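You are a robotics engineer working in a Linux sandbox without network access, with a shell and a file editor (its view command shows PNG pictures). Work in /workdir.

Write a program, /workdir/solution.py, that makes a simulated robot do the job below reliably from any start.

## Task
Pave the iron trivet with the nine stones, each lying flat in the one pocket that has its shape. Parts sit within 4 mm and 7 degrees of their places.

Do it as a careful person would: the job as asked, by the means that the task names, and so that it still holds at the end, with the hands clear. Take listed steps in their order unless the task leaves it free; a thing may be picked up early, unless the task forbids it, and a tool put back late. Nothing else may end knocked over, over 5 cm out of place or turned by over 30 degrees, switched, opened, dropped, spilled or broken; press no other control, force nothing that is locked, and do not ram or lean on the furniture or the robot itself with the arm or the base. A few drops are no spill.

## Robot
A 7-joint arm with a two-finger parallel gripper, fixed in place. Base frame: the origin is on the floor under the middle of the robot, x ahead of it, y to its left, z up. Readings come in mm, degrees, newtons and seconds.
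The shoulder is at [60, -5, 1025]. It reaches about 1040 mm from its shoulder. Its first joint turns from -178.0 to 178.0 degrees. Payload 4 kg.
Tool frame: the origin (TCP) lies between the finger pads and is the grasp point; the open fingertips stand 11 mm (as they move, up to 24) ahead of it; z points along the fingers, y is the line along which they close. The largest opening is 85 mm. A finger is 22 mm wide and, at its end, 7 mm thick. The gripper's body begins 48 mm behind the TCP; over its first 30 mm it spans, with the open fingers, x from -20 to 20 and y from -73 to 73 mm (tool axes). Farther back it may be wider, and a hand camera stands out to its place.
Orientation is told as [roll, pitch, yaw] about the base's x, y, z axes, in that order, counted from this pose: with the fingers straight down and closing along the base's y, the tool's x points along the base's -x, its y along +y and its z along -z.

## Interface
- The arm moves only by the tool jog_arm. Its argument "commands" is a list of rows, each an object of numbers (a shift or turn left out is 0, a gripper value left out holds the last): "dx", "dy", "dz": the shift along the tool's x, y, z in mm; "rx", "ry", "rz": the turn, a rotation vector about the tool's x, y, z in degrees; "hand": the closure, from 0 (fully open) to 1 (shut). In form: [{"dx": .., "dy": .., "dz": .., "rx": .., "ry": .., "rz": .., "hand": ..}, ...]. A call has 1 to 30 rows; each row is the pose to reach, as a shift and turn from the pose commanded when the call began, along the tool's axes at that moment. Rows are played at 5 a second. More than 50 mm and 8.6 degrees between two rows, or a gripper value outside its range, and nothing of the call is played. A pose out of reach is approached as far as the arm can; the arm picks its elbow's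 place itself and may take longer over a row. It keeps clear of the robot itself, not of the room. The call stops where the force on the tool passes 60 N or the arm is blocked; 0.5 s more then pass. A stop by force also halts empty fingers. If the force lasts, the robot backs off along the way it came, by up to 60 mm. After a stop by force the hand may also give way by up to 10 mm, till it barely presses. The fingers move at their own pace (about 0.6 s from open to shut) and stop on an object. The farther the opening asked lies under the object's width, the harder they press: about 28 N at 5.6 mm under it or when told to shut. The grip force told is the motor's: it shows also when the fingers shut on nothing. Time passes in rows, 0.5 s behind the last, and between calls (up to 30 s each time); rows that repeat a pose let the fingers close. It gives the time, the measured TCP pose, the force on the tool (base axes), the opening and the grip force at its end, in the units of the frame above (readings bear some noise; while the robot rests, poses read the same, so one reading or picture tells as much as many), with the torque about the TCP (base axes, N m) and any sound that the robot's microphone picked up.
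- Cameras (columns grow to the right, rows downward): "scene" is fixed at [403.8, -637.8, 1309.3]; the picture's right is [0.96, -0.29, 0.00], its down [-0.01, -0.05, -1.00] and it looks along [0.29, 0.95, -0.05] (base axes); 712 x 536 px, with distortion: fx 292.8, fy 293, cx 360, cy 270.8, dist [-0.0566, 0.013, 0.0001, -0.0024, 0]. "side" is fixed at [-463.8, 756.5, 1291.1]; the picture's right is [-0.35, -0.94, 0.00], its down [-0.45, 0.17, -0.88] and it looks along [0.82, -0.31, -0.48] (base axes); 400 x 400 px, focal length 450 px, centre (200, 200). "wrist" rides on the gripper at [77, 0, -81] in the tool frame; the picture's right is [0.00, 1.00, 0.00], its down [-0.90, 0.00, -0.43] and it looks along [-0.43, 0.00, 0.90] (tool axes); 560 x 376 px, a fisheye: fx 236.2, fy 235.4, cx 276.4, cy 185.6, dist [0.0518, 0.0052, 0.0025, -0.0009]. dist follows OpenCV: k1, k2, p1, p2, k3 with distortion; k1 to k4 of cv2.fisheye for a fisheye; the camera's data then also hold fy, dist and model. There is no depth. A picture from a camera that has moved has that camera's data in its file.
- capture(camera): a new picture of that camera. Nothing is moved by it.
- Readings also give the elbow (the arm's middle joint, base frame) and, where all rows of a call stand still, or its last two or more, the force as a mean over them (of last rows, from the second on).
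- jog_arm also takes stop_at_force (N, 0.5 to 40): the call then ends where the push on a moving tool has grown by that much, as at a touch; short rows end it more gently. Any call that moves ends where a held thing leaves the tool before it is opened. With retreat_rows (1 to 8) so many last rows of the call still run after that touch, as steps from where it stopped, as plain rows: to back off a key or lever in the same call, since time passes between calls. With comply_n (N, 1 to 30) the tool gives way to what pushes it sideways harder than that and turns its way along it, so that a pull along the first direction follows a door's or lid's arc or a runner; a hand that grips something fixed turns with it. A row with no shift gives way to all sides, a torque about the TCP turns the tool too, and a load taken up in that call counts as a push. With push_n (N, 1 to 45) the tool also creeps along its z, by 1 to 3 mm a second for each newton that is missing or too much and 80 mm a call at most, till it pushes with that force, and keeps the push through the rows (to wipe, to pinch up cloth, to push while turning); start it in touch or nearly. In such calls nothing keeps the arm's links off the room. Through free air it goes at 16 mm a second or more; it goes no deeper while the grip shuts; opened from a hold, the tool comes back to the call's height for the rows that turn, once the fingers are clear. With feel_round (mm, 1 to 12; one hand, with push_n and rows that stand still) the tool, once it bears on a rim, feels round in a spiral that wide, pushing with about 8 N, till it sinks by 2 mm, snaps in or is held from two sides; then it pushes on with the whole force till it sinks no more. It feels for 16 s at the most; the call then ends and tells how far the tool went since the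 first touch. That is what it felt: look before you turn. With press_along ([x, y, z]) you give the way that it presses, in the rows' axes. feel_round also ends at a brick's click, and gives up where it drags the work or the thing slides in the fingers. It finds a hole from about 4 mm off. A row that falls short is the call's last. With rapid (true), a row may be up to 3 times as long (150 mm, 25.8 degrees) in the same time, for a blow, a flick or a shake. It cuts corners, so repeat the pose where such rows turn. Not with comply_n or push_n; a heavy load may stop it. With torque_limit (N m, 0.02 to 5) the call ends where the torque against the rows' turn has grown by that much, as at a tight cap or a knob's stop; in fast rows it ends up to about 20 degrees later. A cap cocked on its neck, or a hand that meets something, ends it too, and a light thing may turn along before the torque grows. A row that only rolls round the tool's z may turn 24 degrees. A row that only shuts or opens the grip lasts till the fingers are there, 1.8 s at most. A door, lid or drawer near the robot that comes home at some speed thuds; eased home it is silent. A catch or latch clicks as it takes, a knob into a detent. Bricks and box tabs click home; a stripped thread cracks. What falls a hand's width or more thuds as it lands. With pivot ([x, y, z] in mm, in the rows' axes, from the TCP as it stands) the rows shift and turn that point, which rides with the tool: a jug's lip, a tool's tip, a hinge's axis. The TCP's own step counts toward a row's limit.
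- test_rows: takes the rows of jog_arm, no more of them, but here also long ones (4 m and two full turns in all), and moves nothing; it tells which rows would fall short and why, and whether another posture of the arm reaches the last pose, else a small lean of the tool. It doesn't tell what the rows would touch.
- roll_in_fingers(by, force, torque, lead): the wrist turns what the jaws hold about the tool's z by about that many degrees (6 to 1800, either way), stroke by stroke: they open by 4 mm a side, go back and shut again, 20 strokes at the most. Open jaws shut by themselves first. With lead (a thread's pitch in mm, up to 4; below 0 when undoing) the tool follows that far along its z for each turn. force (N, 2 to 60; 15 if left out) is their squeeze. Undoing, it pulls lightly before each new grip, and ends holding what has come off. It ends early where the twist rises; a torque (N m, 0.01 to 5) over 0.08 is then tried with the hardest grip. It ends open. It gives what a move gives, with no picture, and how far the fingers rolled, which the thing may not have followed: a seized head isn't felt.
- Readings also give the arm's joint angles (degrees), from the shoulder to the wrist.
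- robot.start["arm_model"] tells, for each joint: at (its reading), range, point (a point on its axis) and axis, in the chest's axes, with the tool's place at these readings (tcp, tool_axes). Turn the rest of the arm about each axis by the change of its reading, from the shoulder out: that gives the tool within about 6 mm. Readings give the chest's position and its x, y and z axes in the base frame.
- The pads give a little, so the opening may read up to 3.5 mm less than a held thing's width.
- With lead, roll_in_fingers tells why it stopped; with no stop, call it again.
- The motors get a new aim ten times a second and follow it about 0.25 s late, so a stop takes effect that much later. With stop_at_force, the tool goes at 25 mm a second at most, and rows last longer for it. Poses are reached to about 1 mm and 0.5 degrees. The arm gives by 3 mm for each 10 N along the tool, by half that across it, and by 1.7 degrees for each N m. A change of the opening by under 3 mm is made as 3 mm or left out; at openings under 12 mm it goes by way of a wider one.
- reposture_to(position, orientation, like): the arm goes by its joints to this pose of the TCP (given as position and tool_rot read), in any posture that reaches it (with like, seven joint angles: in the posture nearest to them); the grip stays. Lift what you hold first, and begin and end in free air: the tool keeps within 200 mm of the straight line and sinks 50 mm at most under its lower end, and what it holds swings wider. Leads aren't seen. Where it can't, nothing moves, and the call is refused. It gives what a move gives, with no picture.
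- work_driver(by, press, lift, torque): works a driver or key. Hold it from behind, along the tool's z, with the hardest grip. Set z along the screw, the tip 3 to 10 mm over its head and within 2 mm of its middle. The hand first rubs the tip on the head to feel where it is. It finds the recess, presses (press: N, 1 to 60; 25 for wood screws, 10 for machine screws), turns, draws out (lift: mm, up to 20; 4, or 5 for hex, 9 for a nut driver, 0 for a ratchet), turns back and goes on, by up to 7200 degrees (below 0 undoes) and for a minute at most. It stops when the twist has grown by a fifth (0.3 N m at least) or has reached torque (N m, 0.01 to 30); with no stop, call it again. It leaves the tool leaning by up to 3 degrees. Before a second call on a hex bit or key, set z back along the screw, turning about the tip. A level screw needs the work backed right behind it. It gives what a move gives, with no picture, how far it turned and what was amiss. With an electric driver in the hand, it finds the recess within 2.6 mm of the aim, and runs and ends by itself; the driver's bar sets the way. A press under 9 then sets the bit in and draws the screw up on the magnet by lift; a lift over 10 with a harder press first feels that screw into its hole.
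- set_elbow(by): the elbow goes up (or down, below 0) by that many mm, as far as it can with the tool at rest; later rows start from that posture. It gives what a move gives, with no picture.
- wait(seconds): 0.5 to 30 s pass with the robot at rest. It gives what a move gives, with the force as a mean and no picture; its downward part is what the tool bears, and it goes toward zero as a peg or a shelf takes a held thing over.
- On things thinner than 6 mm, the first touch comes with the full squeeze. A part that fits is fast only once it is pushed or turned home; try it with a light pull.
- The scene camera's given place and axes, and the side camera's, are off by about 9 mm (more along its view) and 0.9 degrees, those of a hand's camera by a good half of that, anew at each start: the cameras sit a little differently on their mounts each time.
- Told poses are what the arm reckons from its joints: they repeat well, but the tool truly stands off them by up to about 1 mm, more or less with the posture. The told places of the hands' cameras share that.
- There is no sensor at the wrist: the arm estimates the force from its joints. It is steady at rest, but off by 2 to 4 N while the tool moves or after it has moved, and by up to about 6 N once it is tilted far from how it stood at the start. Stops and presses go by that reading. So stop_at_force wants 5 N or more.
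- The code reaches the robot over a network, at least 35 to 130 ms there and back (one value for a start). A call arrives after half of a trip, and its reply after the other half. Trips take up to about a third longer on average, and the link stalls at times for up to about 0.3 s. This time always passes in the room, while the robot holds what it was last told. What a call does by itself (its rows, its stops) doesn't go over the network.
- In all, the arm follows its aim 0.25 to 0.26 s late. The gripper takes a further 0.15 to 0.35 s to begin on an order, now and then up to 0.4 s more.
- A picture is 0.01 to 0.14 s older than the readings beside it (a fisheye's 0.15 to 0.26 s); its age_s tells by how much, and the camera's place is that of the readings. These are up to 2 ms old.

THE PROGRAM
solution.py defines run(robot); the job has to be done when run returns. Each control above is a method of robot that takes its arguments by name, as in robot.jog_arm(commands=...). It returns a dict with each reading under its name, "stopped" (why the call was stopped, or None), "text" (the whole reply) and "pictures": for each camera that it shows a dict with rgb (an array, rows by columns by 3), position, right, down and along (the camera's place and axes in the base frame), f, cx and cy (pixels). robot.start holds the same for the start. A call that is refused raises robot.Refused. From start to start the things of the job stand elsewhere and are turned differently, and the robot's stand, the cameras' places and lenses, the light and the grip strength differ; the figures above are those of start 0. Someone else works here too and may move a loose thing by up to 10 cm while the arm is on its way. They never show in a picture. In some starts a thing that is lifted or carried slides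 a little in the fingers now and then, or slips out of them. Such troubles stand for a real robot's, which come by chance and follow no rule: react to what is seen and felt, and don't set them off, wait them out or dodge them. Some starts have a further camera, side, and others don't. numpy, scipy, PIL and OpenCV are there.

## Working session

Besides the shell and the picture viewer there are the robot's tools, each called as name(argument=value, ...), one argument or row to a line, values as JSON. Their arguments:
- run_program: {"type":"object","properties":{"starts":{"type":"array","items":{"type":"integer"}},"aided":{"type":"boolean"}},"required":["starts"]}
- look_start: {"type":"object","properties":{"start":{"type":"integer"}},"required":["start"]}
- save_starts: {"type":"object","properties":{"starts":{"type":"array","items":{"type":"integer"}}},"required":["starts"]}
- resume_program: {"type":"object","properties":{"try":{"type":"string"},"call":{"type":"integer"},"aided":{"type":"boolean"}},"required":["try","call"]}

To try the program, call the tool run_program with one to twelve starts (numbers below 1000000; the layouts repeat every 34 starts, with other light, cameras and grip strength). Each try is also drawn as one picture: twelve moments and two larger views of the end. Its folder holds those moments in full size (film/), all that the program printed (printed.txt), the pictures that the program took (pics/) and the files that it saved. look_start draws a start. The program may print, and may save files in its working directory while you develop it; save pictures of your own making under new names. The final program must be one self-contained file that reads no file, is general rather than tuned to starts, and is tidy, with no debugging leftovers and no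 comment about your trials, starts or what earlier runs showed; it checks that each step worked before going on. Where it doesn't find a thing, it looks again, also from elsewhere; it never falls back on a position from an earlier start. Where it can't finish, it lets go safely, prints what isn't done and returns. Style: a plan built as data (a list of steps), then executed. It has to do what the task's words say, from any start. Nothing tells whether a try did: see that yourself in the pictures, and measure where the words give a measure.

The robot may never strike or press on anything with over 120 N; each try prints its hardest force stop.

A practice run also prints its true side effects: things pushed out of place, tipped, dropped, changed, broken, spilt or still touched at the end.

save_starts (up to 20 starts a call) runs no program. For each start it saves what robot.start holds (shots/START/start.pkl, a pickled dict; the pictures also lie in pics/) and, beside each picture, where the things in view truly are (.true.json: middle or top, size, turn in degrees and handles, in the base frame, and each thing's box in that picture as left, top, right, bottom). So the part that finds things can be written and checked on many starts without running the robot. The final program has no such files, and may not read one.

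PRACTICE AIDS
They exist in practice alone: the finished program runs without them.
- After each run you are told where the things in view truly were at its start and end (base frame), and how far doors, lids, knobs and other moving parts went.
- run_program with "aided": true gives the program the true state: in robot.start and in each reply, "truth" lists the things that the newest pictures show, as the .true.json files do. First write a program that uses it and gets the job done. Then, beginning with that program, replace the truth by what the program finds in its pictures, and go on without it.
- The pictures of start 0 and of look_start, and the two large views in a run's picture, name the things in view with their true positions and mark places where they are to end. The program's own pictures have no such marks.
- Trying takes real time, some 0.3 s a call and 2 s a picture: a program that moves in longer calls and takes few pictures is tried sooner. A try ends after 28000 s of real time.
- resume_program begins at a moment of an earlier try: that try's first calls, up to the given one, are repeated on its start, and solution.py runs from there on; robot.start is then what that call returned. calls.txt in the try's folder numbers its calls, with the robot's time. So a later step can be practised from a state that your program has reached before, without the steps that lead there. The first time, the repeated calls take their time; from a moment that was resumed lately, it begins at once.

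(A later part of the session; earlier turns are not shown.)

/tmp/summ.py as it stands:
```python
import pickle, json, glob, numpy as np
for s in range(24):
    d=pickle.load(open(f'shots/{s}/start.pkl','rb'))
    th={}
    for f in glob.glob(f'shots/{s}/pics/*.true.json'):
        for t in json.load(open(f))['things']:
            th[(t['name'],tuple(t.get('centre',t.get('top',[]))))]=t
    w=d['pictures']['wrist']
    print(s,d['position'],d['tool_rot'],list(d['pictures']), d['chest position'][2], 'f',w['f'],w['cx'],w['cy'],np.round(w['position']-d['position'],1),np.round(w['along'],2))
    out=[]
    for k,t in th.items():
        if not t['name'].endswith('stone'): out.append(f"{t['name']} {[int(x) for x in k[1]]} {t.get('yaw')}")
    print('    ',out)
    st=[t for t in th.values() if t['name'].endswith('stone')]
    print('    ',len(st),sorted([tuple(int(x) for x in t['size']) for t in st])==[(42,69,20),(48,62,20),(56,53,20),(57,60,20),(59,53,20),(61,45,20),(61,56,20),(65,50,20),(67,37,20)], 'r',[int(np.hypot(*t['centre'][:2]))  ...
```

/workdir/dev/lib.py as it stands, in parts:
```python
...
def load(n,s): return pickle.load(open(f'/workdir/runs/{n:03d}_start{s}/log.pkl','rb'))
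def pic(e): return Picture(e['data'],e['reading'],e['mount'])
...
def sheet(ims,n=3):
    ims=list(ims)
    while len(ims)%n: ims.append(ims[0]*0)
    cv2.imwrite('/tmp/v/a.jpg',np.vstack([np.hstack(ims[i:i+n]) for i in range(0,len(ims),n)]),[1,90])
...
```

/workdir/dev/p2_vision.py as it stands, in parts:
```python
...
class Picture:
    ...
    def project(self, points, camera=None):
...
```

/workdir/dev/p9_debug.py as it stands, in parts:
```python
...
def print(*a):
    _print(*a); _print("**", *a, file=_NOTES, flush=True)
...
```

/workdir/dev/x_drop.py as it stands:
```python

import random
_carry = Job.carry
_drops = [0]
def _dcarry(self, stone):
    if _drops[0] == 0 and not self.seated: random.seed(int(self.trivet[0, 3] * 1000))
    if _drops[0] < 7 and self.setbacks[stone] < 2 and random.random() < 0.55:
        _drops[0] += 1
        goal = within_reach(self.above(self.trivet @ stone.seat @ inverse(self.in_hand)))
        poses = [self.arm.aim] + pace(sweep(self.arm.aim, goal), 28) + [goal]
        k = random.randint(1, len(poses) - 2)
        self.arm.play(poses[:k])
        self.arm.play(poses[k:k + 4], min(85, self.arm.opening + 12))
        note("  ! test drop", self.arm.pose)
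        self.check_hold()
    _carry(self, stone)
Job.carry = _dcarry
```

```bash
cd /workdir/dev; python3 summ.py 10 > /tmp/s10.txt; awk '/=====/{p=($2=="010_start9"||$2=="010_start10")} p' /tmp/s10.txt | grep -v 'test drop\|slipped' | cut -c1-170 | head -60; grep -n -A8 'beige corner: the stone slipped' ../runs/010_start9/notes.txt | tail -9 | cut -c1-200;  grep -A6 'brown wedge: the stone slipped\|grey corner: the stone slipped' ../runs/010_start10/notes.txt | cut -c1-200
```

```text
===== 010_start10
find_stones 146.60 [pic 40] found brown wedge <163.04 629.09 788.58 | -19.83 14.52 90.08> False 0.61
find_stones 211.60 [pic 76] ** grey corner: not found
find_stones 211.60 [pic 76] ** brown wedge: not found
find_stones 336.10 [pic 102] found brown wedge <166.48 624.41 787.08 | -9.39 -6.25 -134.43> False 0.67
find_stones 336.10 [pic 122] ** grey corner: not found
pick brown wedge 503.80 [pic 129] before pick <0.50 1.12 -0.76 | -2.63 -1.68 -0.81> 0.58 1.14 56.10
pick brown wedge 503.80 [pic 129] ** brown wedge: the stone is not where it was
find_stones 510.70 [pic 151] found brown wedge <166.48 624.52 787.00 | -9.44 -6.42 -134.43> False 0.65
find_stones 510.70 [pic 171] ** grey corner: not found
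pick brown wedge 636.40 [pic 172] before pick <-0.58 -0.06 1.28 | 1.66 2.27 0.05> 0.55 1.14 56.10
pick brown wedge 636.40 [pic 172] ** brown wedge: the stone is not where it was
find_stones 644.20 [pic 194] found brown wedge <166.29 624.14 788.11 | -9.12 -5.35 -134.16> False 0.65
find_stones 644.20 [pic 204] found grey corner <188.86 767.03 787.49 | 2.28 -9.77 -32.56> False 0.68
pick brown wedge 739.30 [pic 205] before pick <1.44 1.43 -0.75 | 2.12 3.54 -0.17> 0.55 1.14 56.10
pick brown wedge 739.30 [pic 205] ** brown wedge: the stone is not where it was
find_stones 746.60 [pic 219] found brown wedge <166.46 624.43 787.23 | -9.51 -6.35 -134.46> False 0.65
pick brown wedge 786.10 [pic 220] before pick <-0.15 -0.75 2.63 | 4.39 7.16 0.30> 0.58 1.14 56.10
pick brown wedge 786.10 [pic 220] ** brown wedge: the stone is not where it was
find_stones 810.10 [pic 237] found brown wedge <166.44 624.10 786.46 | -9.53 -6.49 -134.46> False 0.68
pick beige centre 851.00 [pic 238] before pick <-1.97 -1.09 4.89 | -0.00 0.00 -1.45> 0.44 0.39 68.87
pick beige centre 851.00 [pic 238] ** beige centre: the stone is not where it was
find_stones 859.10 [pic 270] ** grey corner: not found
_dcarry beige centre 965.90 [pic 272] !stop None <4.04 -2.40 -6.83 | 1.07 0.28 0.40> [-0.80 3.30 9.70] [95.40 52.10 62.70 96.30 -48.00 43.60 -11.70] 970.60
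find_trivet 970.60 [pic 272] !stop None <-2.49 -0.20 5.89 | -0.91 -0.90 0.03> [-0.80 0.90 -1.40] [82.90 35.60 51.80 94.30 -35.40 54.90 29.30] 973.20
find_stones 974.40 [pic 306] ** grey corner: not found
pick beige centre 1077.00 [pic 307] !stop stopped in row 8: FORCE <0.21 -2.16 -7.11 | 0.90 0.20 -0.43> [-0.40 -0.40 1.10] [78.90 61.30 54.00 68.50 -49.00 71.90 -18.90] 10
pick beige centre 1077.00 [pic 307] !stop None <0.15 -4.08 -5.91 | 0.70 0.30 -0.43> [-0.60 3.00 7.80] [79.00 61.50 54.00 68.10 -48.80 71.90 -19.30] 1086.50
pick beige centre 1077.00 [pic 307] ** beige centre: the fingers met something on the way down
find_trivet 1086.50 [pic 307] !stop None <-0.33 3.07 6.41 | -1.00 -0.20 0.20> [-0.50 0.30 -2.10] [78.90 61.10 54.30 67.00 -47.50 73.70 -20.40] 1088.20
find_stones 1090.80 [pic 341] ** grey corner: not found
find_stones 1267.30 [pic 389] ** grey corner: not found
inspect 1435.70 [pic 405] trivet <-0.10 0.48 0.11 | 0.05 -0.00 0.05> 0.68 0.49
inspect 1435.70 [pic 405] ** Not in their pockets: grey corner, brown wedge
===== 010_start9
pick brown wedge 200.10 [pic 41] in hand <1.48 1.96 -1.62 | 0.36 -5.69 -0.24> 0.77 1.00 53.20
_dcarry brown wedge 212.00 [pic 42] in hand <0.91 -0.00 0.01 | -0.03 5.60 0.12> 0.77 1.00 53.20
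find_stones 246.90 [pic 51] found grey corner <605.45 350.03 787.85 | -6.60 13.61 -161.87> False 0.85
find_stones 270.90 [pic 69] found grey corner <606.07 472.08 787.82 | -40.62 34.73 -162.82> False 0.91
find_stones 431.80 [pic 92] found beige long <431.93 627.79 793.78 | -0.41 -9.44 -68.54> False 0.96
find_stones 503.10 [pic 137] ** beige corner: not found
find_stones 590.00 [pic 166] ** beige corner: not found
find_stones 674.40 [pic 195] ** beige corner: not found
inspect 755.50 [pic 198] ** Not in their pockets: beige corner
394:** beige corner: the stone slipped out of the fingers
395-find_trivet  501.10 [60.80 55.30 38.50 64.50 -33.40 69.00 29.20]
396-  [pic 106]
397-  spot trivet <491.45 513.20 775.22 | -0.00 0.00 -127.16> 0.83 0.97
398-find_stones  503.10 [71.90 42.70 42.10 75.40 -33.60 61.30 22.90]
399-  [pic 107]
400-  [pic 108]
401-  search [507.61, 431.06, 782.86] [[beige corner [0.55 0.61 0.66 0.73]]]
402-  search [507.61, 431.06, 782.86] [[beige corner [0.55 0.61 0.66 0.73]]]
** brown wedge: the stone slipped out of the fingers
find_trivet  143.80 [97.60 64.60 60.20 58.20 -46.10 75.80 -49.60]
  [pic 27]
  spot trivet <434.54 448.55 776.74 | -0.00 0.00 -49.22> 0.93 0.67
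find_stones  146.60 [80.30 33.30 47.40 94.40 -32.70 53.60 27.80]
  [pic 28]
  [pic 29]
--
** grey corner: the stone slipped out of the fingers
find_trivet  207.50 [61.40 59.00 20.80 47.50 -19.00 77.00 107.90]
  [pic 43]
  spot trivet <434.54 448.42 776.75 | -0.00 0.00 -49.23> 0.87 0.67
find_stones  211.60 [80.20 33.70 48.00 93.80 -33.30 54.50 28.30]
  [pic 44]
  [pic 45]
```

```bash
cd /workdir/dev; cat > /tmp/a.py <<'E'
exec(open('/workdir/dev/lib.py').read())
ims=[]
def raw(st,i,pt,half=70,k=3):
    L=LL[st]; p=pic(L[i]); c=p.project(np.array(pt,float))
    im=cv2.resize(p.data['rgb'][:,:,::-1],None,fx=k,fy=k,interpolation=cv2.INTER_CUBIC)
    im=cv2.getRectSubPix(im,(2*half*k,2*half*k),(float(c[0]*k),float(c[1]*k))); cv2.putText(im,f'{st}:{i}',(5,20),0,.6,(0,255,0),2); return im
LL={s:load(10,s) for s in (9,10)}
for st,i,pt in ((9,107,(573,394,785)),(9,108,(573,394,785)),(9,69,(606,472,785)),(10,44,(421,566,790)),(10,45,(421,566,790)),(10,405,(421,566,790)),(10,39,(162,623,785)),(10,40,(162,623,785)),(10,129,(162,623,785))):
    ims.append(raw(st,i,pt))
sheet(ims)
print([t for t in LL[9][107]['truth'] if 'beige' in str(t)][-1])
print([t for t in LL[10][129]['truth'] if 'brown' in str(t)])
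E
python3 /tmp/a.py | cut -c1-900
```

```text
{'name': 'beige stone', 'centre': [573.0, 394.0, 783.0], 'size': [61.0, 45.0, 20.0], 'yaw': -127.0, 'tilt': 90, 'foot_top_z': [760.0, 805.0]}
[{'name': 'brown stone', 'centre': [221.0, 667.0, 775.0], 'size': [61.0, 56.0, 20.0], 'yaw': 108.0, 'tilt': 0, 'foot_top_z': [765.0, 785.0]}, {'name': 'brown stone', 'centre': [162.0, 623.0, 778.0], 'size': [65.0, 50.0, 20.0], 'yaw': -55.0, 'tilt': 171, 'foot_top_z': [763.0, 794.0]}, {'name': 'brown stone', 'centre': [474.0, 494.0, 779.0], 'size': [56.0, 53.0, 20.0], 'yaw': -50.0, 'tilt': 0, 'foot_top_z': [769.0, 789.0]}]
```

View /tmp/v/a.jpg

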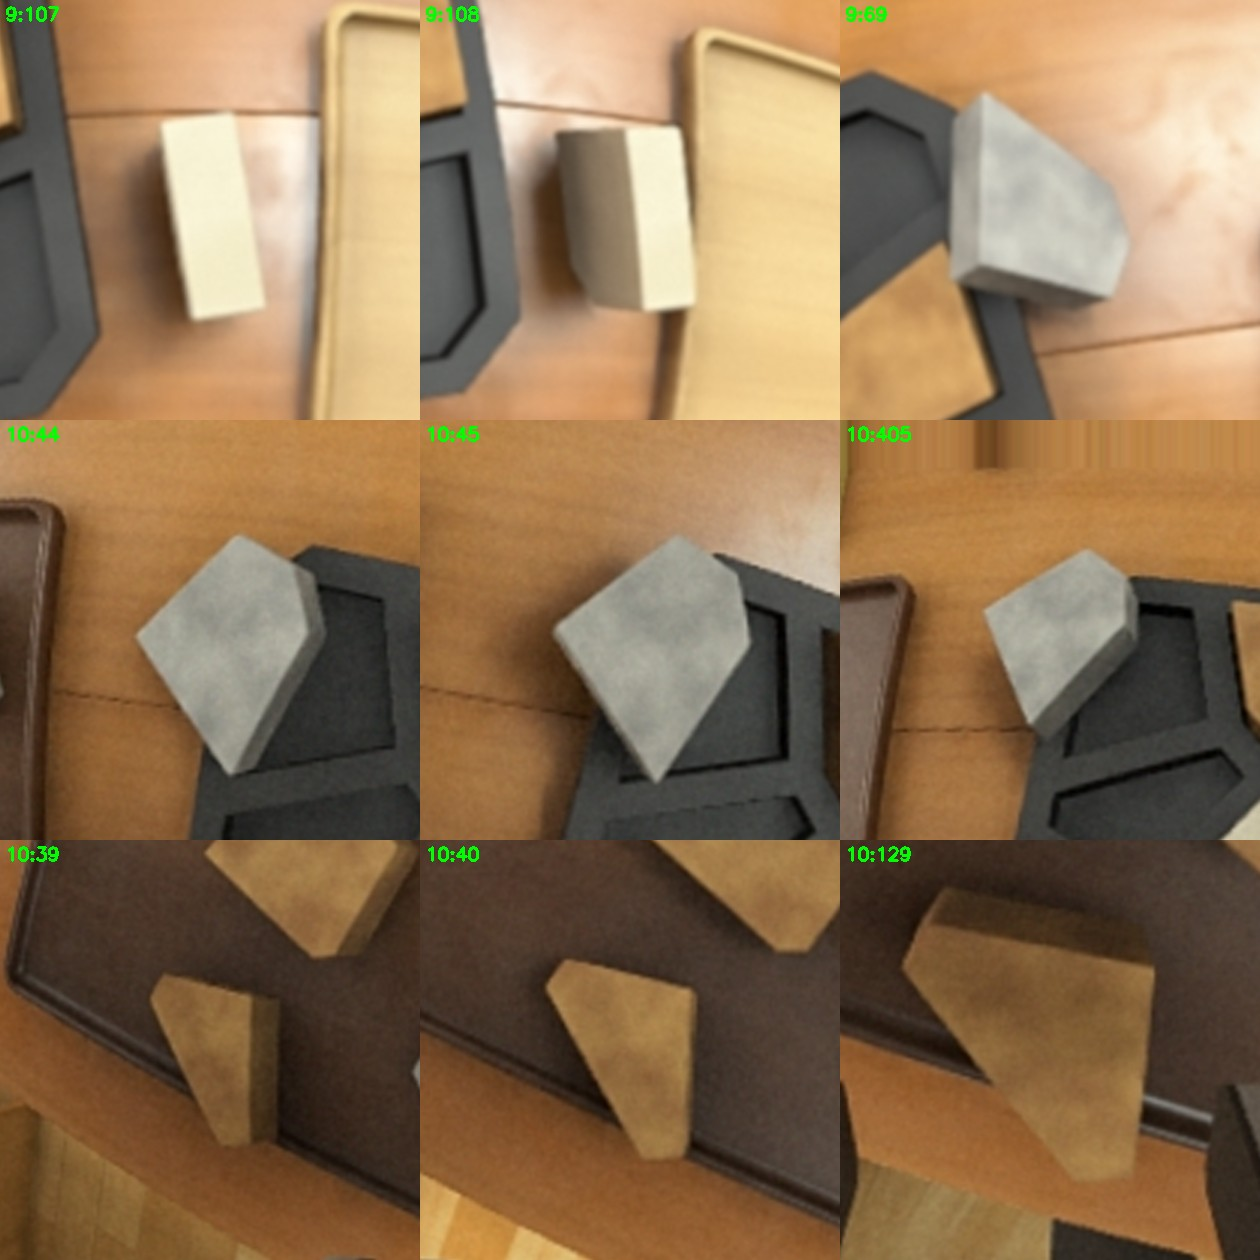

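```bash
cd /workdir/dev && cat build.sh && wc -l p*.py x_drop.py && cat p1_parts.py p2_vision.py
```

```text
#!/bin/bash
cd /workdir/dev
if [ "$1" = final ]; then cat p1_parts.py p2_vision.py p3_arm.py p4_grips.py p5_job.py | grep -v '# DBG$' > ../solution.py
else cat p1_parts.py p2_vision.py p3_arm.py p4_grips.py p5_job.py p9_debug.py $1 > ../solution.py; fi
python3 -m py_compile ../solution.py && wc -l ../solution.py; rm -rf ../__pycache__
  212 p1_parts.py
  217 p2_vision.py
  179 p3_arm.py
   70 p4_grips.py
  699 p5_job.py
   42 p9_debug.py
   17 x_drop.py
 1436 total
"""Pave the iron trivet: find the nine stones with the hand camera and seat each in its pocket.

Lengths are in mm, angles in degrees, and poses are 4 x 4 matrices in the base frame.
"""
from collections import namedtuple

import cv2
import numpy as np
from scipy import fft
from scipy.spatial.transform import Rotation

# ---------------------------------------------------------------------------- the parts

# The trivet's drawing, seen from above, about the middle of its top face.
TRIVET_OUTLINE = [(99, -77.7), (99, 77.7), (77.7, 99), (-77.7, 99),
                  (-99, 77.7), (-99, -77.7), (-77.7, -99), (77.7, -99)]
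POCKETS = {
    "grey corner": [(-72.6, 87.2), (-87.2, 72.6), (-87.2, 22.0), (-36.6, 43.7), (-51.3, 87.2)],
    "brown shield": [(-38.9, 87.2), (-24.6, 43.9), (-10.3, 31.3), (16.8, 32.7), (19.8, 35.4), (11.6, 87.2)],
    "beige corner": [(23.2, 87.2), (30.4, 39.4), (87.2, 39.8), (87.2, 72.6), (72.6, 87.2)],
    "brown wedge": [(-87.2, 9.3), (-87.2, -2.8), (-49.0, -18.9), (-19.9, 24.5), (-30.5, 33.9)],
    "beige centre": [(-9.0, 19.8), (-39.6, -26.1), (-32.7, -36.3), (14.6, -41.0), (20.2, -32.8), (14.2, 20.9)],
    "grey block": [(27.5, 27.7), (25.0, 25.3), (31.0, -27.7), (87.2, -17.2), (87.2, 28.2)],
    "beige long": [(-87.2, -15.5), (-87.2, -72.6), (-72.6, -87.2), (-58.1, -87.2), (-42.6, -42.6), (-50.5, -30.8)],
    "grey trapezium": [(-32.0, -48.1), (-45.4, -87.2), (24.7, -87.2), (13.3, -52.5)],
    "brown corner": [(29.6, -39.7), (23.8, -48.2), (37.0, -87.2), (72.6, -87.2), (87.2, -72.6), (87.2, -29.0)],
}
TRIVET_HEIGHT = 18.0
POCKET_DEPTH = 9.0
STONE_HEIGHT = 20.0
PLAY = 1.3              # between a stone and each wall of its pocket
TRAY_FLOOR = 5.0        # over the table

# ---------------------------------------------------------------------------- geometry


def pose_of(position=(0, 0, 0), turn=(0, 0, 0)):
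    """The pose with this position and rotation vector."""
    pose = np.eye(4)
    pose[:3, :3] = cv2.Rodrigues(np.radians(np.asarray(turn, float)))[0]
    pose[:3, 3] = position
    return pose


def inverse(pose):
    return np.linalg.inv(pose)


def apply(pose, points):
    return np.asarray(points, float) @ pose[:3, :3].T + pose[:3, 3]


def turn_of(pose):
    return Rotation.from_matrix(pose[:3, :3]).as_rotvec(degrees=True)


def raised(pose, by):
    return pose_of((0, 0, by)) @ pose


def bearing(vector):
    return np.degrees(np.arctan2(vector[1], vector[0]))


def wrap(angle):
    return (angle + 180) % 360 - 180


def unit(vectors):
    return vectors / np.maximum(np.linalg.norm(vectors, axis=-1, keepdims=True), 1e-9)


def tilt_of(pose):
    return np.degrees(np.arccos(np.clip(pose[2, 2], -1, 1)))


def levelled(pose):
    """The same pose without its tilt."""
    return pose_of(pose[:3, 3], (0, 0, bearing(pose[:3, 0])))


def outward_normals(polygon):
    along = unit(np.roll(polygon, -1, 0) - polygon)
    return np.column_stack([along[:, 1], -along[:, 0]])


def inset(polygon, by):
    normals = outward_normals(polygon)
    offsets = (normals * polygon).sum(1) - by
    return np.array([np.linalg.solve(normals[[i - 1, i]], offsets[[i - 1, i]]) for i in range(len(polygon))])


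def centroid(polygon):
    following = np.roll(polygon, -1, 0)
    weights = polygon[:, 0] * following[:, 1] - polygon[:, 1] * following[:, 0]
    return weights @ (polygon + following) / (3 * weights.sum())


def outline_samples(polygon, spacing, margin=1.2):
    """Points along a polygon's sides with each side's direction and outward normal, all in 3D."""
    rows = []
    for start, end, normal in zip(polygon, np.roll(polygon, -1, 0), outward_normals(polygon)):
        length = np.linalg.norm(end - start)
        if length > 2 * margin + 1:
            along = (end - start) / length
            for s in np.linspace(margin, length - margin, max(2, int(length / spacing))):
                rows.append([(*(start + s * along), 0), (*along, 0), (*normal, 0)])
    return np.array(rows).transpose(1, 0, 2)


class Prism:
    """An upright convex prism whose top face lies at z = 0."""

    def __init__(self, polygon, height):
        self.polygon = np.array(polygon, float)
        self.height = height
        self.normals = outward_normals(self.polygon)
        self.offsets = (self.normals * self.polygon).sum(1)
        self.top = np.column_stack([self.polygon, np.zeros(len(self.polygon))])
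        self.bottom = self.top - (0, 0, height)
        self.skin = np.vstack([np.linspace(corners, np.roll(corners, -1, 0), 5).reshape(-1, 3)
                               for corners in (self.top, self.bottom)])

    def distance(self, pose, points):
        """How far the points are outside the prism at least; below zero inside it."""
        local = apply(inverse(pose), points)
        sides = (local[..., :2] @ self.normals.T - self.offsets).max(-1)
        return np.maximum(sides, np.maximum(local[..., 2], -self.height - local[..., 2]))


# Sample points on a part's edges. "wall" is the normal of the upright face at the edge and "across" leads to that
# face's other edge. "kind" tells how the edge shows: see Picture.edges.
Wire = namedtuple("Wire", "points along wall across kind")
TOP, FOOT, RIM, BORDER = range(4)


def wire_of(*runs):
    return Wire(*(np.concatenate(column) for column in zip(*runs)))


def edge_run(polygon, spacing, kind, z, across):
    points, along, normal = outline_samples(np.array(polygon, float), spacing)
    count = len(points)
    return (points + (0, 0, z), along, -normal if kind == RIM else normal,
            np.tile((0, 0, across), (count, 1)), np.full(count, kind))


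class Stone(Prism):
    """A stone, in a frame at the middle of its top face that has the trivet's axes once it is seated."""

    def __init__(self, name):
        self.name = name
        self.pocket = np.array(POCKETS[name], float)
        outline = inset(self.pocket, PLAY)
        middle = centroid(outline)
        super().__init__(outline - middle, STONE_HEIGHT)
        self.seat = pose_of((*middle, STONE_HEIGHT - POCKET_DEPTH))
        self.wire = wire_of(edge_run(self.polygon, 1.5, TOP, 0, -STONE_HEIGHT),
                            edge_run(self.polygon, 3.0, FOOT, -STONE_HEIGHT, STONE_HEIGHT))


STONES = [Stone(name) for name in POCKETS]
TRIVET = Prism(TRIVET_OUTLINE, TRIVET_HEIGHT)


def trivet_wire(filled=()):
    """The trivet's border and the rims of its empty pockets."""
    return wire_of(edge_run(TRIVET_OUTLINE, 2.5, BORDER, 0, -TRIVET_HEIGHT),
                   *(edge_run(stone.pocket, 2.5, RIM, 0, -POCKET_DEPTH) for stone in STONES if stone not in filled))


# ---------------------------------------------------------------------------- the hand

FULL_OPENING = 85.0
FINGER_HALF_WIDTH = 11.0
FINGER_THICKNESS = 7.0
CAMERA_ON_TOOL = np.array([77.0, 0.0, -81.0])
TOOL_DOWN = np.diag([-1.0, 1.0, -1.0, 1.0])


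def tip_length(opening):
    """How far the fingertips stand ahead of the TCP; they swing on 57 mm links."""
    return np.sqrt(57.15 ** 2 - (opening / 2 - 4.9) ** 2) - 32.6


def box_points(x, y, z, counts=(4, 2, 4)):
    grid = np.meshgrid(*(np.linspace(*span, count) for span, count in zip((x, y, z), counts)))
    return np.stack(grid, -1).reshape(-1, 3)


def hand_shapes(opening):
    """Convex clouds of points, in the tool frame, that cover the fingers, and the hand's body behind them."""
    half, tip = opening / 2, tip_length(opening)
    finger = box_points((-FINGER_HALF_WIDTH, FINGER_HALF_WIDTH), (half - 0.5, half + FINGER_THICKNESS + 1),
                        (tip - 40, tip))
    knuckle = np.vstack([box_points((-8, 8), (half + 5, half + 12), (tip - 36, tip - 10)),
                         box_points((-18, 18), (half + 1, half + 24), (tip - 56, tip - 40))])
    links = np.vstack([box_points((-20, 20), (half + 1, half + 31), (tip - 52, tip - 46)),
                       box_points((-20, 20), (5, 60), (-85, -75))])
    palm = box_points((-32, 32), (-45, 45), (-85, -58), (3, 5, 2))
    mirror = (1, -1, 1)
    return [finger, finger * mirror], [knuckle, knuckle * mirror, links, links * mirror, palm]


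def told_pose(reading):
    pose = np.eye(4)
    pose[:3, :3] = Rotation.from_euler("xyz", reading["tool_rot"], degrees=True).as_matrix()
    pose = pose @ TOOL_DOWN
    pose[:3, 3] = reading["position"]
    return pose


# ---------------------------------------------------------------------------- seeing

Edges = namedtuple("Edges", "points pixels normals weights offsets")
Fit = namedtuple("Fit", "pose score seen")


class Picture:
    """A picture of the hand's fisheye camera. "mount" corrects the camera's told pose."""

    def __init__(self, data, reading, mount):
        self.data = data
        self.tool = told_pose(reading)
        self.told = np.eye(4)
        self.told[:3, :3] = Rotation.from_matrix(
            np.column_stack([data["right"], data["down"], data["along"]])).as_matrix()
        self.told[:3, 3] = data["position"]
        self.opening = reading["opening"]
        self.image = cv2.GaussianBlur(data["rgb"].astype(np.float32), (0, 0), 0.6)
        lit = (self.image.max(2) > 12).astype(np.uint8)
        self.in_lens = np.zeros_like(lit)
        cv2.fillConvexPoly(self.in_lens, cv2.convexHull(cv2.findNonZero(cv2.erode(lit, np.ones((3, 3))))), 1)
        self.in_lens = cv2.erode(self.in_lens, np.ones((7, 7)), borderValue=0)
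        self.set_mount(mount)

    def set_mount(self, mount):
        self.camera = self.told @ mount
        fingers, body = ([apply(self.tool, shape) for shape in shapes] for shapes in hand_shapes(self.opening))
        self.between_fingers = self.without(body, self.in_lens)
        self.clear = self.without(fingers, self.between_fingers)

    def project(self, points, camera=None):
        camera = self.camera if camera is None else camera
        local = (points - camera[:3, 3]) @ camera[:3, :3]
        radius = np.maximum(np.hypot(local[..., 0], local[..., 1]), 1e-9)
        angle = np.minimum(np.arctan2(radius, local[..., 2]), 1.5)
        scale = angle * np.polyval([*self.data["dist"][::-1], 1], angle ** 2) / radius
        return np.stack([self.data["f"] * scale * local[..., 0] + self.data["cx"],
                         self.data["fy"] * scale * local[..., 1] + self.data["cy"]], -1)

    def without(self, clouds, mask=None):
        """The mask of usable pixels, less what these convex clouds of points cover."""
        covered = np.zeros_like(self.in_lens)
        for cloud in clouds:
            cv2.fillConvexPoly(covered, cv2.convexHull(np.round(self.project(cloud)).astype(np.int32)), 1)
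        return (self.clear if mask is None else mask) * (1 - cv2.dilate(covered, np.ones((7, 7))))

    @staticmethod
    def sample(image, pixels, interpolation=cv2.INTER_LINEAR):
        return cv2.remap(image, pixels.astype(np.float32), None, interpolation)

    def usable(self, points, mask):
        return self.sample(mask, self.project(points)[None], cv2.INTER_NEAREST)[0] > 0

    def edges(self, wire, pose, reach, mask, camera=None):
        """Searches up to "reach" pixels to both sides of each visible wire point for the edge in the picture.

        A stone's TOP edges always show and its FOOT edges under the walls that face the camera. The trivet's BORDER
        counts where its wall is hidden. A pocket's RIM and the BORDER are darker on their inner side.
        """
        camera = self.camera if camera is None else camera
        eye = apply(inverse(pose), camera[:3, 3])
        facing = ((eye - wire.points) * wire.wall).sum(1) > 0
        pixels, ahead, other, outside = self.project(
            apply(pose, [wire.points, wire.points + 0.2 * wire.along, wire.points + wire.across,
                         wire.points + 0.2 * np.cross(wire.along, (0, 0, 1))]), camera)
        along = unit(ahead - pixels)
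        normals = along[:, ::-1] * (1, -1)
        normals *= np.sign(((outside - pixels) * normals).sum(1, keepdims=True))
        thin_wall = facing & (np.abs(((other - pixels) * normals).sum(1)) < 3)
        keep = self.sample(mask, pixels[None], cv2.INTER_NEAREST)[0] > 0
        keep &= np.choose(wire.kind, [True, facing & ~thin_wall, ~thin_wall, ~facing])
        if keep.sum() < 8:
            return None
        pixels, along, normals, kind = pixels[keep], along[keep], normals[keep], wire.kind[keep]

        steps = np.arange(-reach - 1.5, reach + 1.6, 0.5)
        line = pixels[:, None] + normals[:, None] * steps[:, None]
        profile = sum(self.sample(self.image, line + shift * along[:, None]) for shift in (-1.2, 0, 1.2)) / 3
        change = profile[:, 3:] - profile[:, :-3]
        steps = (steps[3:] + steps[:-3]) / 2
        strength = np.where(kind[:, None] >= RIM, np.maximum(change.mean(2), 0) * 2,
                            np.sqrt((change ** 2).mean(2)))
        inner = strength[:, 1:-1]
        peaks = (inner >= strength[:, :-2]) & (inner > strength[:, 2:])
        merit = peaks * inner / (inner + 12) * np.exp(-0.5 * (steps[1:-1] / reach) ** 2)
        best, rows = merit.argmax(1) + 1, np.arange(len(pixels))
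        before, peak, after = (strength[rows, best + i] for i in (-1, 0, 1))
        offsets = steps[best] + 0.25 * np.clip((after - before) / np.maximum(2 * peak - before - after, 1e-6), -1, 1)
        weights = peaks.any(1) * peak ** 2 / (peak ** 2 + 4.0 ** 2)
        weights *= np.where(thin_wall[keep], 0.8, 1)
        return Edges(wire.points[keep], pixels + normals * offsets[:, None], normals, weights, offsets)

    def misses(self, edges, pose, camera=None):
        """How many pixels each measured edge lies off its wire point."""
        return ((self.project(apply(pose, edges.points), camera) - edges.pixels) * edges.normals).sum(1)

    def top_view(self, plane, half, step, mask):
        """The edges in a square of a plane as seen from above: complex numbers with twice the edge's direction."""
        ticks = np.arange(-half, half + step / 2, step / 2)
        grid = np.stack([*np.meshgrid(ticks, ticks), np.zeros((len(ticks),) * 2)], -1)
        pixels = self.project(apply(plane, grid))
        flat = cv2.GaussianBlur(self.sample(self.image, pixels), (0, 0), 1.0)
        dx, dy = (cv2.Sobel(flat, cv2.CV_32F, *order) / 4 for order in ((1, 0), (0, 1)))
        field = ((dx + 1j * dy) ** 2).mean(2)
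        field *= cv2.erode(self.sample(mask, pixels, cv2.INTER_NEAREST), np.ones((3, 3))) / (np.abs(field) + 5.0 ** 2)
        blurred = [cv2.GaussianBlur(part.astype(np.float32), (0, 0), 1.2)[::2, ::2] for part in (field.real, field.imag)]
        return blurred[0] + 1j * blurred[1]


def robust_step(misses_at, weights, start, spread, tolerance):
    """Improves the parameters, which are expected at zero within "spread", by reweighted least squares."""
    base = misses_at(start)
    slopes = np.column_stack([(misses_at(start + 0.01 * axis) - base) / 0.01 for axis in np.eye(len(start))])
    stiffness = np.diag((tolerance / np.asarray(spread, float)) ** 2)
    change = np.zeros(len(start))
    for _ in range(5):
        trust = weights / (1 + ((base + slopes @ change) / tolerance) ** 2) ** 1.5
        weighted = slopes.T * trust
        change = -np.linalg.solve(weighted @ slopes + stiffness, weighted @ base + stiffness @ start)
    return start + change


def agreement(edges):
    """The share of the visible wire that lies on an edge in the picture."""
    return float(np.mean(edges.weights * np.exp(-0.5 * (edges.offsets / 0.9) ** 2)))


# How far a fitted pose may stray from its guess: shifts along and turns about the part's own axes.
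FLAT = (10, 10, 0.01, 0.01, 0.01, 10)
FLAT_ANY_HEIGHT = (10, 10, 10, 0.01, 0.01, 10)
FREE = (10, 10, 10, 10, 10, 10)


def fit_wire(views, wire, guess, spread, reaches=(6, 4, 3, 2, 2), frame=None):
    """Fits a part's pose to its edges in one or more (picture, mask) views.

    "spread" counts along and about the axes of "frame", which is the guess itself unless another is given.
    """
    frame = guess if frame is None else frame
    in_frame = inverse(frame) @ guess

    def moved(change):
        return frame @ pose_of(change[:3], change[3:]) @ in_frame

    def measure(change, reach):
        found = [(picture, picture.edges(wire, moved(change), reach, mask)) for picture, mask in views]
        return [(picture, edges) for picture, edges in found if edges is not None]

    change = np.zeros(6)
    for reach in reaches:
        found = measure(change, reach)
        if not found:
            return Fit(guess, 0.0, 0.0)
        change = robust_step(lambda c: np.concatenate([picture.misses(edges, moved(c)) for picture, edges in found]),
                             np.concatenate([edges.weights for _, edges in found]), change, spread, reach / 3)
    found = measure(change, 2)
    counts = [len(edges.points) for _, edges in found]
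    if not found:
        return Fit(guess, 0.0, 0.0)
    return Fit(moved(change), np.average([agreement(edges) for _, edges in found], weights=counts),
               max(counts) / np.count_nonzero(wire.kind != FOOT))


def match_outlines(picture, wire_list, plane, half, step, turn_step, count, mask):
    """For each wire, the "count" poses in a square of the plane at which its top edges match the picture best."""
    field = picture.top_view(plane, half, step, mask)
    size = len(field)
    margin = int(max(np.abs(wire.points).max() for wire in wire_list) / step)
    shape = (fft.next_fast_len(size + margin),) * 2
    spectrum = fft.fft2(field.astype(np.complex64), shape)
    results = []
    for wire in wire_list:
        on_top = wire.kind != FOOT
        points = (wire.points[on_top] @ (1, 1j, 0)) / step
        directions = (wire.wall[on_top] @ (1, 1j, 0)) ** 2 / len(points)
        peaks = []
        for angle in np.arange(0, 360, turn_step):
            turn = np.exp(1j * np.radians(angle))
            template = np.zeros(shape, np.complex64)
            cells = tuple(np.round(part).astype(int) for part in ((points * turn).imag, (points * turn).real))
            np.add.at(template, cells, directions * turn ** 2)
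            scores = fft.ifft2(spectrum * np.conj(fft.fft2(template))).real[:size, :size].copy()
            for _ in range(2):
                _, value, _, (column, row) = cv2.minMaxLoc(scores)
                peaks.append((value, column * step - half, row * step - half, angle))
                cv2.circle(scores, (column, row), int(20 / step), 0, -1)
        chosen = []
        for peak in sorted(peaks, reverse=True):
            if len(chosen) < count and all(np.hypot(peak[1] - x, peak[2] - y) > 5 or abs(wrap(peak[3] - angle)) > 15
                                           for _, x, y, angle in chosen):
                chosen.append(peak)
        results.append([plane @ pose_of((x, y, 0), (0, 0, angle)) for _, x, y, angle in chosen])
    return results


def calibrate(sightings, wire):
    """Fits the camera's mount and the trivet's pose together to (picture, pose seen in it) from several sides.

    Returns them with the worst miss, in pixels, of any picture.
    """
    found = [(picture, picture.edges(wire, pose, 2, picture.clear)) for picture, pose in sightings]
    weights = np.concatenate([edges.weights for _, edges in found])

    def unpack(change):
        return pose_of(change[:3], change[3:6]), sightings[0][1] @ pose_of(change[6:9], (0, 0, change[9]))

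    def misses_at(change):
        mount, pose = unpack(change)
        return [picture.misses(edges, pose, picture.told @ mount) for picture, edges in found]

    change = np.zeros(10)
    for tolerance in (20, 5, 1, 0.6, 0.6):
        change = robust_step(lambda c: np.concatenate(misses_at(c)), weights, change,
                             (8, 8, 8, 1, 1, 1, 20, 20, 20, 5), tolerance)
    return (*unpack(change), max(np.percentile(np.abs(misses), 70) for misses in misses_at(change)))
```

```bash
cd /workdir/dev && cat p3_arm.py p4_grips.py
```

```text
# ---------------------------------------------------------------------------- the arm

SHOULDER = np.array([60.0, 0.0, 1025.0])
UPPER_ARM, FOREARM, HAND_LENGTH = 421.0, 314.5, 309.5
STRETCH_LIMIT = 726.0   # from the shoulder to the wrist
BEND_LIMIT = 16.0       # a straighter wrist may flip over
ROLL_LIMIT = 160.0


def tool_pose(position, heading, lean=0.0, side_lean=0.0):
    """Fingers down and the camera towards "heading"; "lean" swings the fingertips that way."""
    return pose_of(position, (0, 0, heading - 180)) @ TOOL_DOWN @ pose_of(turn=(side_lean, lean, 0))


def azimuth(point):
    return bearing(np.asarray(point)[:2] - SHOULDER[:2])


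def distance_out(point):
    return np.linalg.norm(np.asarray(point)[:2] - SHOULDER[:2])


def toward(angle):
    return np.array([np.cos(np.radians(angle)), np.sin(np.radians(angle)), 0.0])


def posture(tool):
    """The arm's stretch, the wrist's downward bend and the last joint's angle for a tool pose, with the elbow up."""
    to_wrist = tool[:3, 3] - HAND_LENGTH * tool[:3, 2] - SHOULDER
    stretch = np.linalg.norm(to_wrist)
    at_wrist = np.arccos(np.clip((stretch ** 2 + FOREARM ** 2 - UPPER_ARM ** 2) / (2 * stretch * FOREARM), -1, 1))
    pitch = np.arcsin(to_wrist[2] / stretch) - at_wrist
    out, up = toward(bearing(to_wrist)), np.array([0.0, 0.0, 1.0])
    forearm = np.cos(pitch) * out + np.sin(pitch) * up
    under = np.sin(pitch) * out - np.cos(pitch) * up
    bend = np.degrees(np.arctan2(tool[:3, 2] @ under, tool[:3, 2] @ forearm))
    hinge = np.cross(tool[:3, 2], forearm)
    return stretch, bend, np.degrees(np.arctan2(-hinge @ tool[:3, 0], hinge @ tool[:3, 1]))


def strain(*tools):
    """Zero where the arm takes all these poses with ease, one at its limits, and infinite beyond them."""
    worst = 0.0
    for tool in tools:
        stretch, bend, roll = posture(tool)
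        worst = max(worst, 1 - (STRETCH_LIMIT - stretch) / 25, 1 - (bend - BEND_LIMIT) / 12, 1 - (112 - bend) / 8,
                    1 - (ROLL_LIMIT - abs(roll)) / 25)
    return worst if worst <= 1 else np.inf


def within_reach(tool):
    """The pose, shifted towards or away from the robot as far as the arm needs."""
    tool = tool.copy()
    for _ in range(200):
        stretch, bend, _ = posture(tool)
        if stretch <= STRETCH_LIMIT and bend >= BEND_LIMIT:
            break
        tool[:3, 3] += toward(azimuth(tool[:3, 3])) * (-2 if stretch > STRETCH_LIMIT else 2)
    return tool


def sweep(start, goal):
    """The way between two poses, as a function of 0..1: round the robot, never rolling past the last joint's end."""
    def split(tool):
        side = azimuth(tool[:3, 3])
        heading, roll = bearing(tool[:3, 0]), posture(tool)[2]
        slant = turn_of(inverse(tool_pose((0, 0, 0), heading)) @ tool)
        return np.array([side, distance_out(tool[:3, 3]), tool[2, 3], roll + wrap(heading - side - roll), *slant])

    def at(share):
        side, out, height, twist, *slant = first + (last - first) * share
        position = (*(SHOULDER + out * toward(side))[:2], height)
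        tool = tool_pose(position, side + twist) @ pose_of(turn=slant)
        return tool if share == 1 else within_reach(tool)

    first, last = split(start), split(goal)
    return at


def blend(start, goal, share):
    difference = inverse(start) @ goal
    return start @ pose_of(difference[:3, 3] * share, turn_of(difference) * share)


def gap(first, second):
    """The distance and the angle between two poses."""
    difference = inverse(first) @ second
    return np.linalg.norm(difference[:3, 3]), np.linalg.norm(turn_of(difference))


def pace(way, step, turn_step=7.5):
    """Poses along a way, a row apart, that start and end gently."""
    shares = np.linspace(0, 1, 61)
    poses = [way(share) for share in shares]
    rows = np.cumsum([0] + [max(np.divide(gap(a, b), (step, turn_step))) + 1e-6 for a, b in zip(poses, poses[1:])])
    if rows[-1] < 1:
        return [poses[-1]]
    speeds = np.concatenate([[0.3, 0.7], np.ones(max(0, int(np.ceil(rows[-1])) - 2)), [0.7, 0.3]])
    marks = np.cumsum(speeds) / speeds.sum() * rows[-1]
    return [way(share) for share in np.interp(marks[:-1], rows, shares)] + [poses[-1]]


class Arm:
    """Moves the tool to absolute poses. The rows count from the commanded pose, which "aim" keeps track of."""

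    def __init__(self, robot):
        self.robot = robot
        self.reading = robot.start
        self.aim = self.pose

    @property
    def pose(self):
        return told_pose(self.reading)

    @property
    def opening(self):
        return self.reading["opening"]

    @property
    def gripping(self):
        return self.reading["grip_force"] > 5 and self.opening > 15

    def play(self, poses, opening=None, **options):
        """Runs through the poses; tells whether the tool came to the last one without a stop."""
        for first in range(0, len(poses), 20):
            part = poses[first:first + 20]
            rows = []
            for pose in part:
                step = inverse(self.aim) @ pose
                row = dict(zip(("dx", "dy", "dz", "rx", "ry", "rz"), map(float, (*step[:3, 3], *turn_of(step)))))
                if opening is not None:
                    row["hand"] = float(np.clip(1 - opening / FULL_OPENING, 0, 1))
                rows.append(row)
            self.reading = self.robot.jog_arm(commands=rows, **options)
            distance, angle = gap(part[-1], self.pose)
            if self.reading["stopped"] or distance > 6 or angle > 3:
                self.aim = self.pose
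                return False
            self.aim = blend(part[-1], self.pose, 0.4 if distance < 2 else 0.9)
        return True

    def travel(self, goal, opening=None, step=40):
        return self.play(pace(sweep(self.aim, goal), step) + [goal] * 2, opening)

    def line(self, goal, opening=None, step=15):
        start = self.aim
        return self.play(pace(lambda share: blend(start, goal, share), step, 5) + [goal] * 2, opening)

    def feel(self, goal, step, force=8):
        """Goes straight to the goal unless the tool touches something twice; tells how far it fell short."""
        for _ in range(2):
            count = max(1, int(np.ceil(max(np.divide(gap(self.aim, goal), (step, 3))))))
            self.play([blend(self.aim, goal, (i + 1) / count) for i in range(count)] + [goal] * 2, stop_at_force=force)
            if gap(self.pose, goal)[0] < 2.5:
                break
        return gap(self.pose, goal)[0]

    def set_fingers(self, opening):
        aim = self.aim
        self.play([aim] * 4, opening)
        self.aim = aim

    def in_posture(self):
        """Whether the elbow is up and the wrist unflipped, as the reach model assumes."""
        joints = self.reading["joint angles"]
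        return joints[1] > -10 and abs(joints[2]) < 80 and abs(joints[4]) < 100 and joints[5] > 5

    def take_posture(self, goal):
        """Goes to a pose by the joints; tells whether the arm got there in its working posture."""
        angles = Rotation.from_matrix((goal @ TOOL_DOWN)[:3, :3]).as_euler("xyz", degrees=True)
        like = [float(azimuth(goal[:3, 3])), 20, 0, 85, 0, 75, float(posture(goal)[2])]
        try:
            self.reading = self.robot.reposture_to(position=goal[:3, 3].tolist(), orientation=angles.tolist(), like=like)
        except self.robot.Refused:
            return False
        self.aim = goal if gap(goal, self.pose)[0] < 2 else self.pose
        return self.in_posture()


# ---------------------------------------------------------------------------- grips

GRIP_DEPTH = 11.5       # of the fingertips under a stone's top: about as far as it stands over the ribs
LEANS = (0, 8, 15, 20, 25, 30, 37, 45)
RELEASE = 4.5           # how much wider than the stone the fingers open among its neighbours

# "hold" is the tool's pose in the stone's frame; "cost" grows as the grip gets less sure.
Grip = namedtuple("Grip", "hold width cost")


def finger_points(opening):
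    """Points on the two fingers' ends, in the tool frame."""
    tip = tip_length(opening)
    finger = box_points((-FINGER_HALF_WIDTH, FINGER_HALF_WIDTH), (opening / 2, opening / 2 + FINGER_THICKNESS),
                        (tip - 12, tip), (9, 2, 4))
    return np.vstack([finger, finger * (1, -1, 1)])


def pinches(stone):
    """Ways to pinch the outline, as (closing direction, place along the pads, cost).

    The pads bear on a side and the corner about opposite, or on two sides that are nearly parallel.
    """
    corners, following = stone.polygon, np.roll(stone.polygon, -1, 0)
    for i, normal in enumerate(stone.normals):
        along = np.array([-normal[1], normal[0]])
        corner = corners[np.argmin(corners @ normal)] @ along
        first, last = corners[i] @ along, following[i] @ along
        margin = min(corner - first, last - corner)
        if margin > -7 and abs(corner) < 17:
            place = (corner + np.clip(0.7 * corner, first + 4, last - 4)) / 2
            yield normal, place, (corner / 14) ** 2 + max(0, 6 - margin) / 3
        for j in range(i):
            wedge = np.degrees(np.arccos(-normal @ stone.normals[j]))
            if wedge < 20:
                closing = unit(normal - stone.normals[j])
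                along = np.array([-closing[1], closing[0]])
                low = max(corners[i] @ along, following[j] @ along)
                high = min(following[i] @ along, corners[j] @ along)
                if high - low > 24:
                    place = np.clip(0, low + 12, high - 12)
                    yield closing, place, (wedge / 9) ** 2 + (place / 14) ** 2


def grips_of(stone):
    """Every pinch from both sides and with every lean; the pads stay upright on the stone's walls."""
    border = np.linspace(stone.polygon, np.roll(stone.polygon, -1, 0), 100).reshape(-1, 2)
    pad = box_points((-FINGER_HALF_WIDTH, FINGER_HALF_WIDTH), (0, 0), (-15, 0), (23, 1, 16))
    grips = []
    for closing, place, cost in pinches(stone):
        along = np.array([-closing[1], closing[0]])
        for lean in LEANS:
            for side in (1, -1):
                slant = tool_pose((0, 0, 0), bearing(side * along), lean)
                points = apply(slant, pad)
                height = -GRIP_DEPTH - points[:, 2].min()
                touching = points[points[:, 2] + height < 0, :2] @ along
                shift = place - touching.mean()
                between = border[(border @ along > touching.min() + shift) & (border @ along < touching.max() + shift)]
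                width, middle = np.ptp(between @ closing), ((between @ closing).max() + (between @ closing).min()) / 2
                tips = pose_of((*(shift * along + middle * closing), height)) @ slant
                grips.append(Grip(tips @ pose_of((0, 0, -tip_length(width))), width, cost + (lean / 28) ** 2))
    return grips


def room(points, obstacles):
    """The least distance from the points to any (prism, pose)."""
    return min((shape.distance(pose, points).min() for shape, pose in obstacles), default=np.inf)
```

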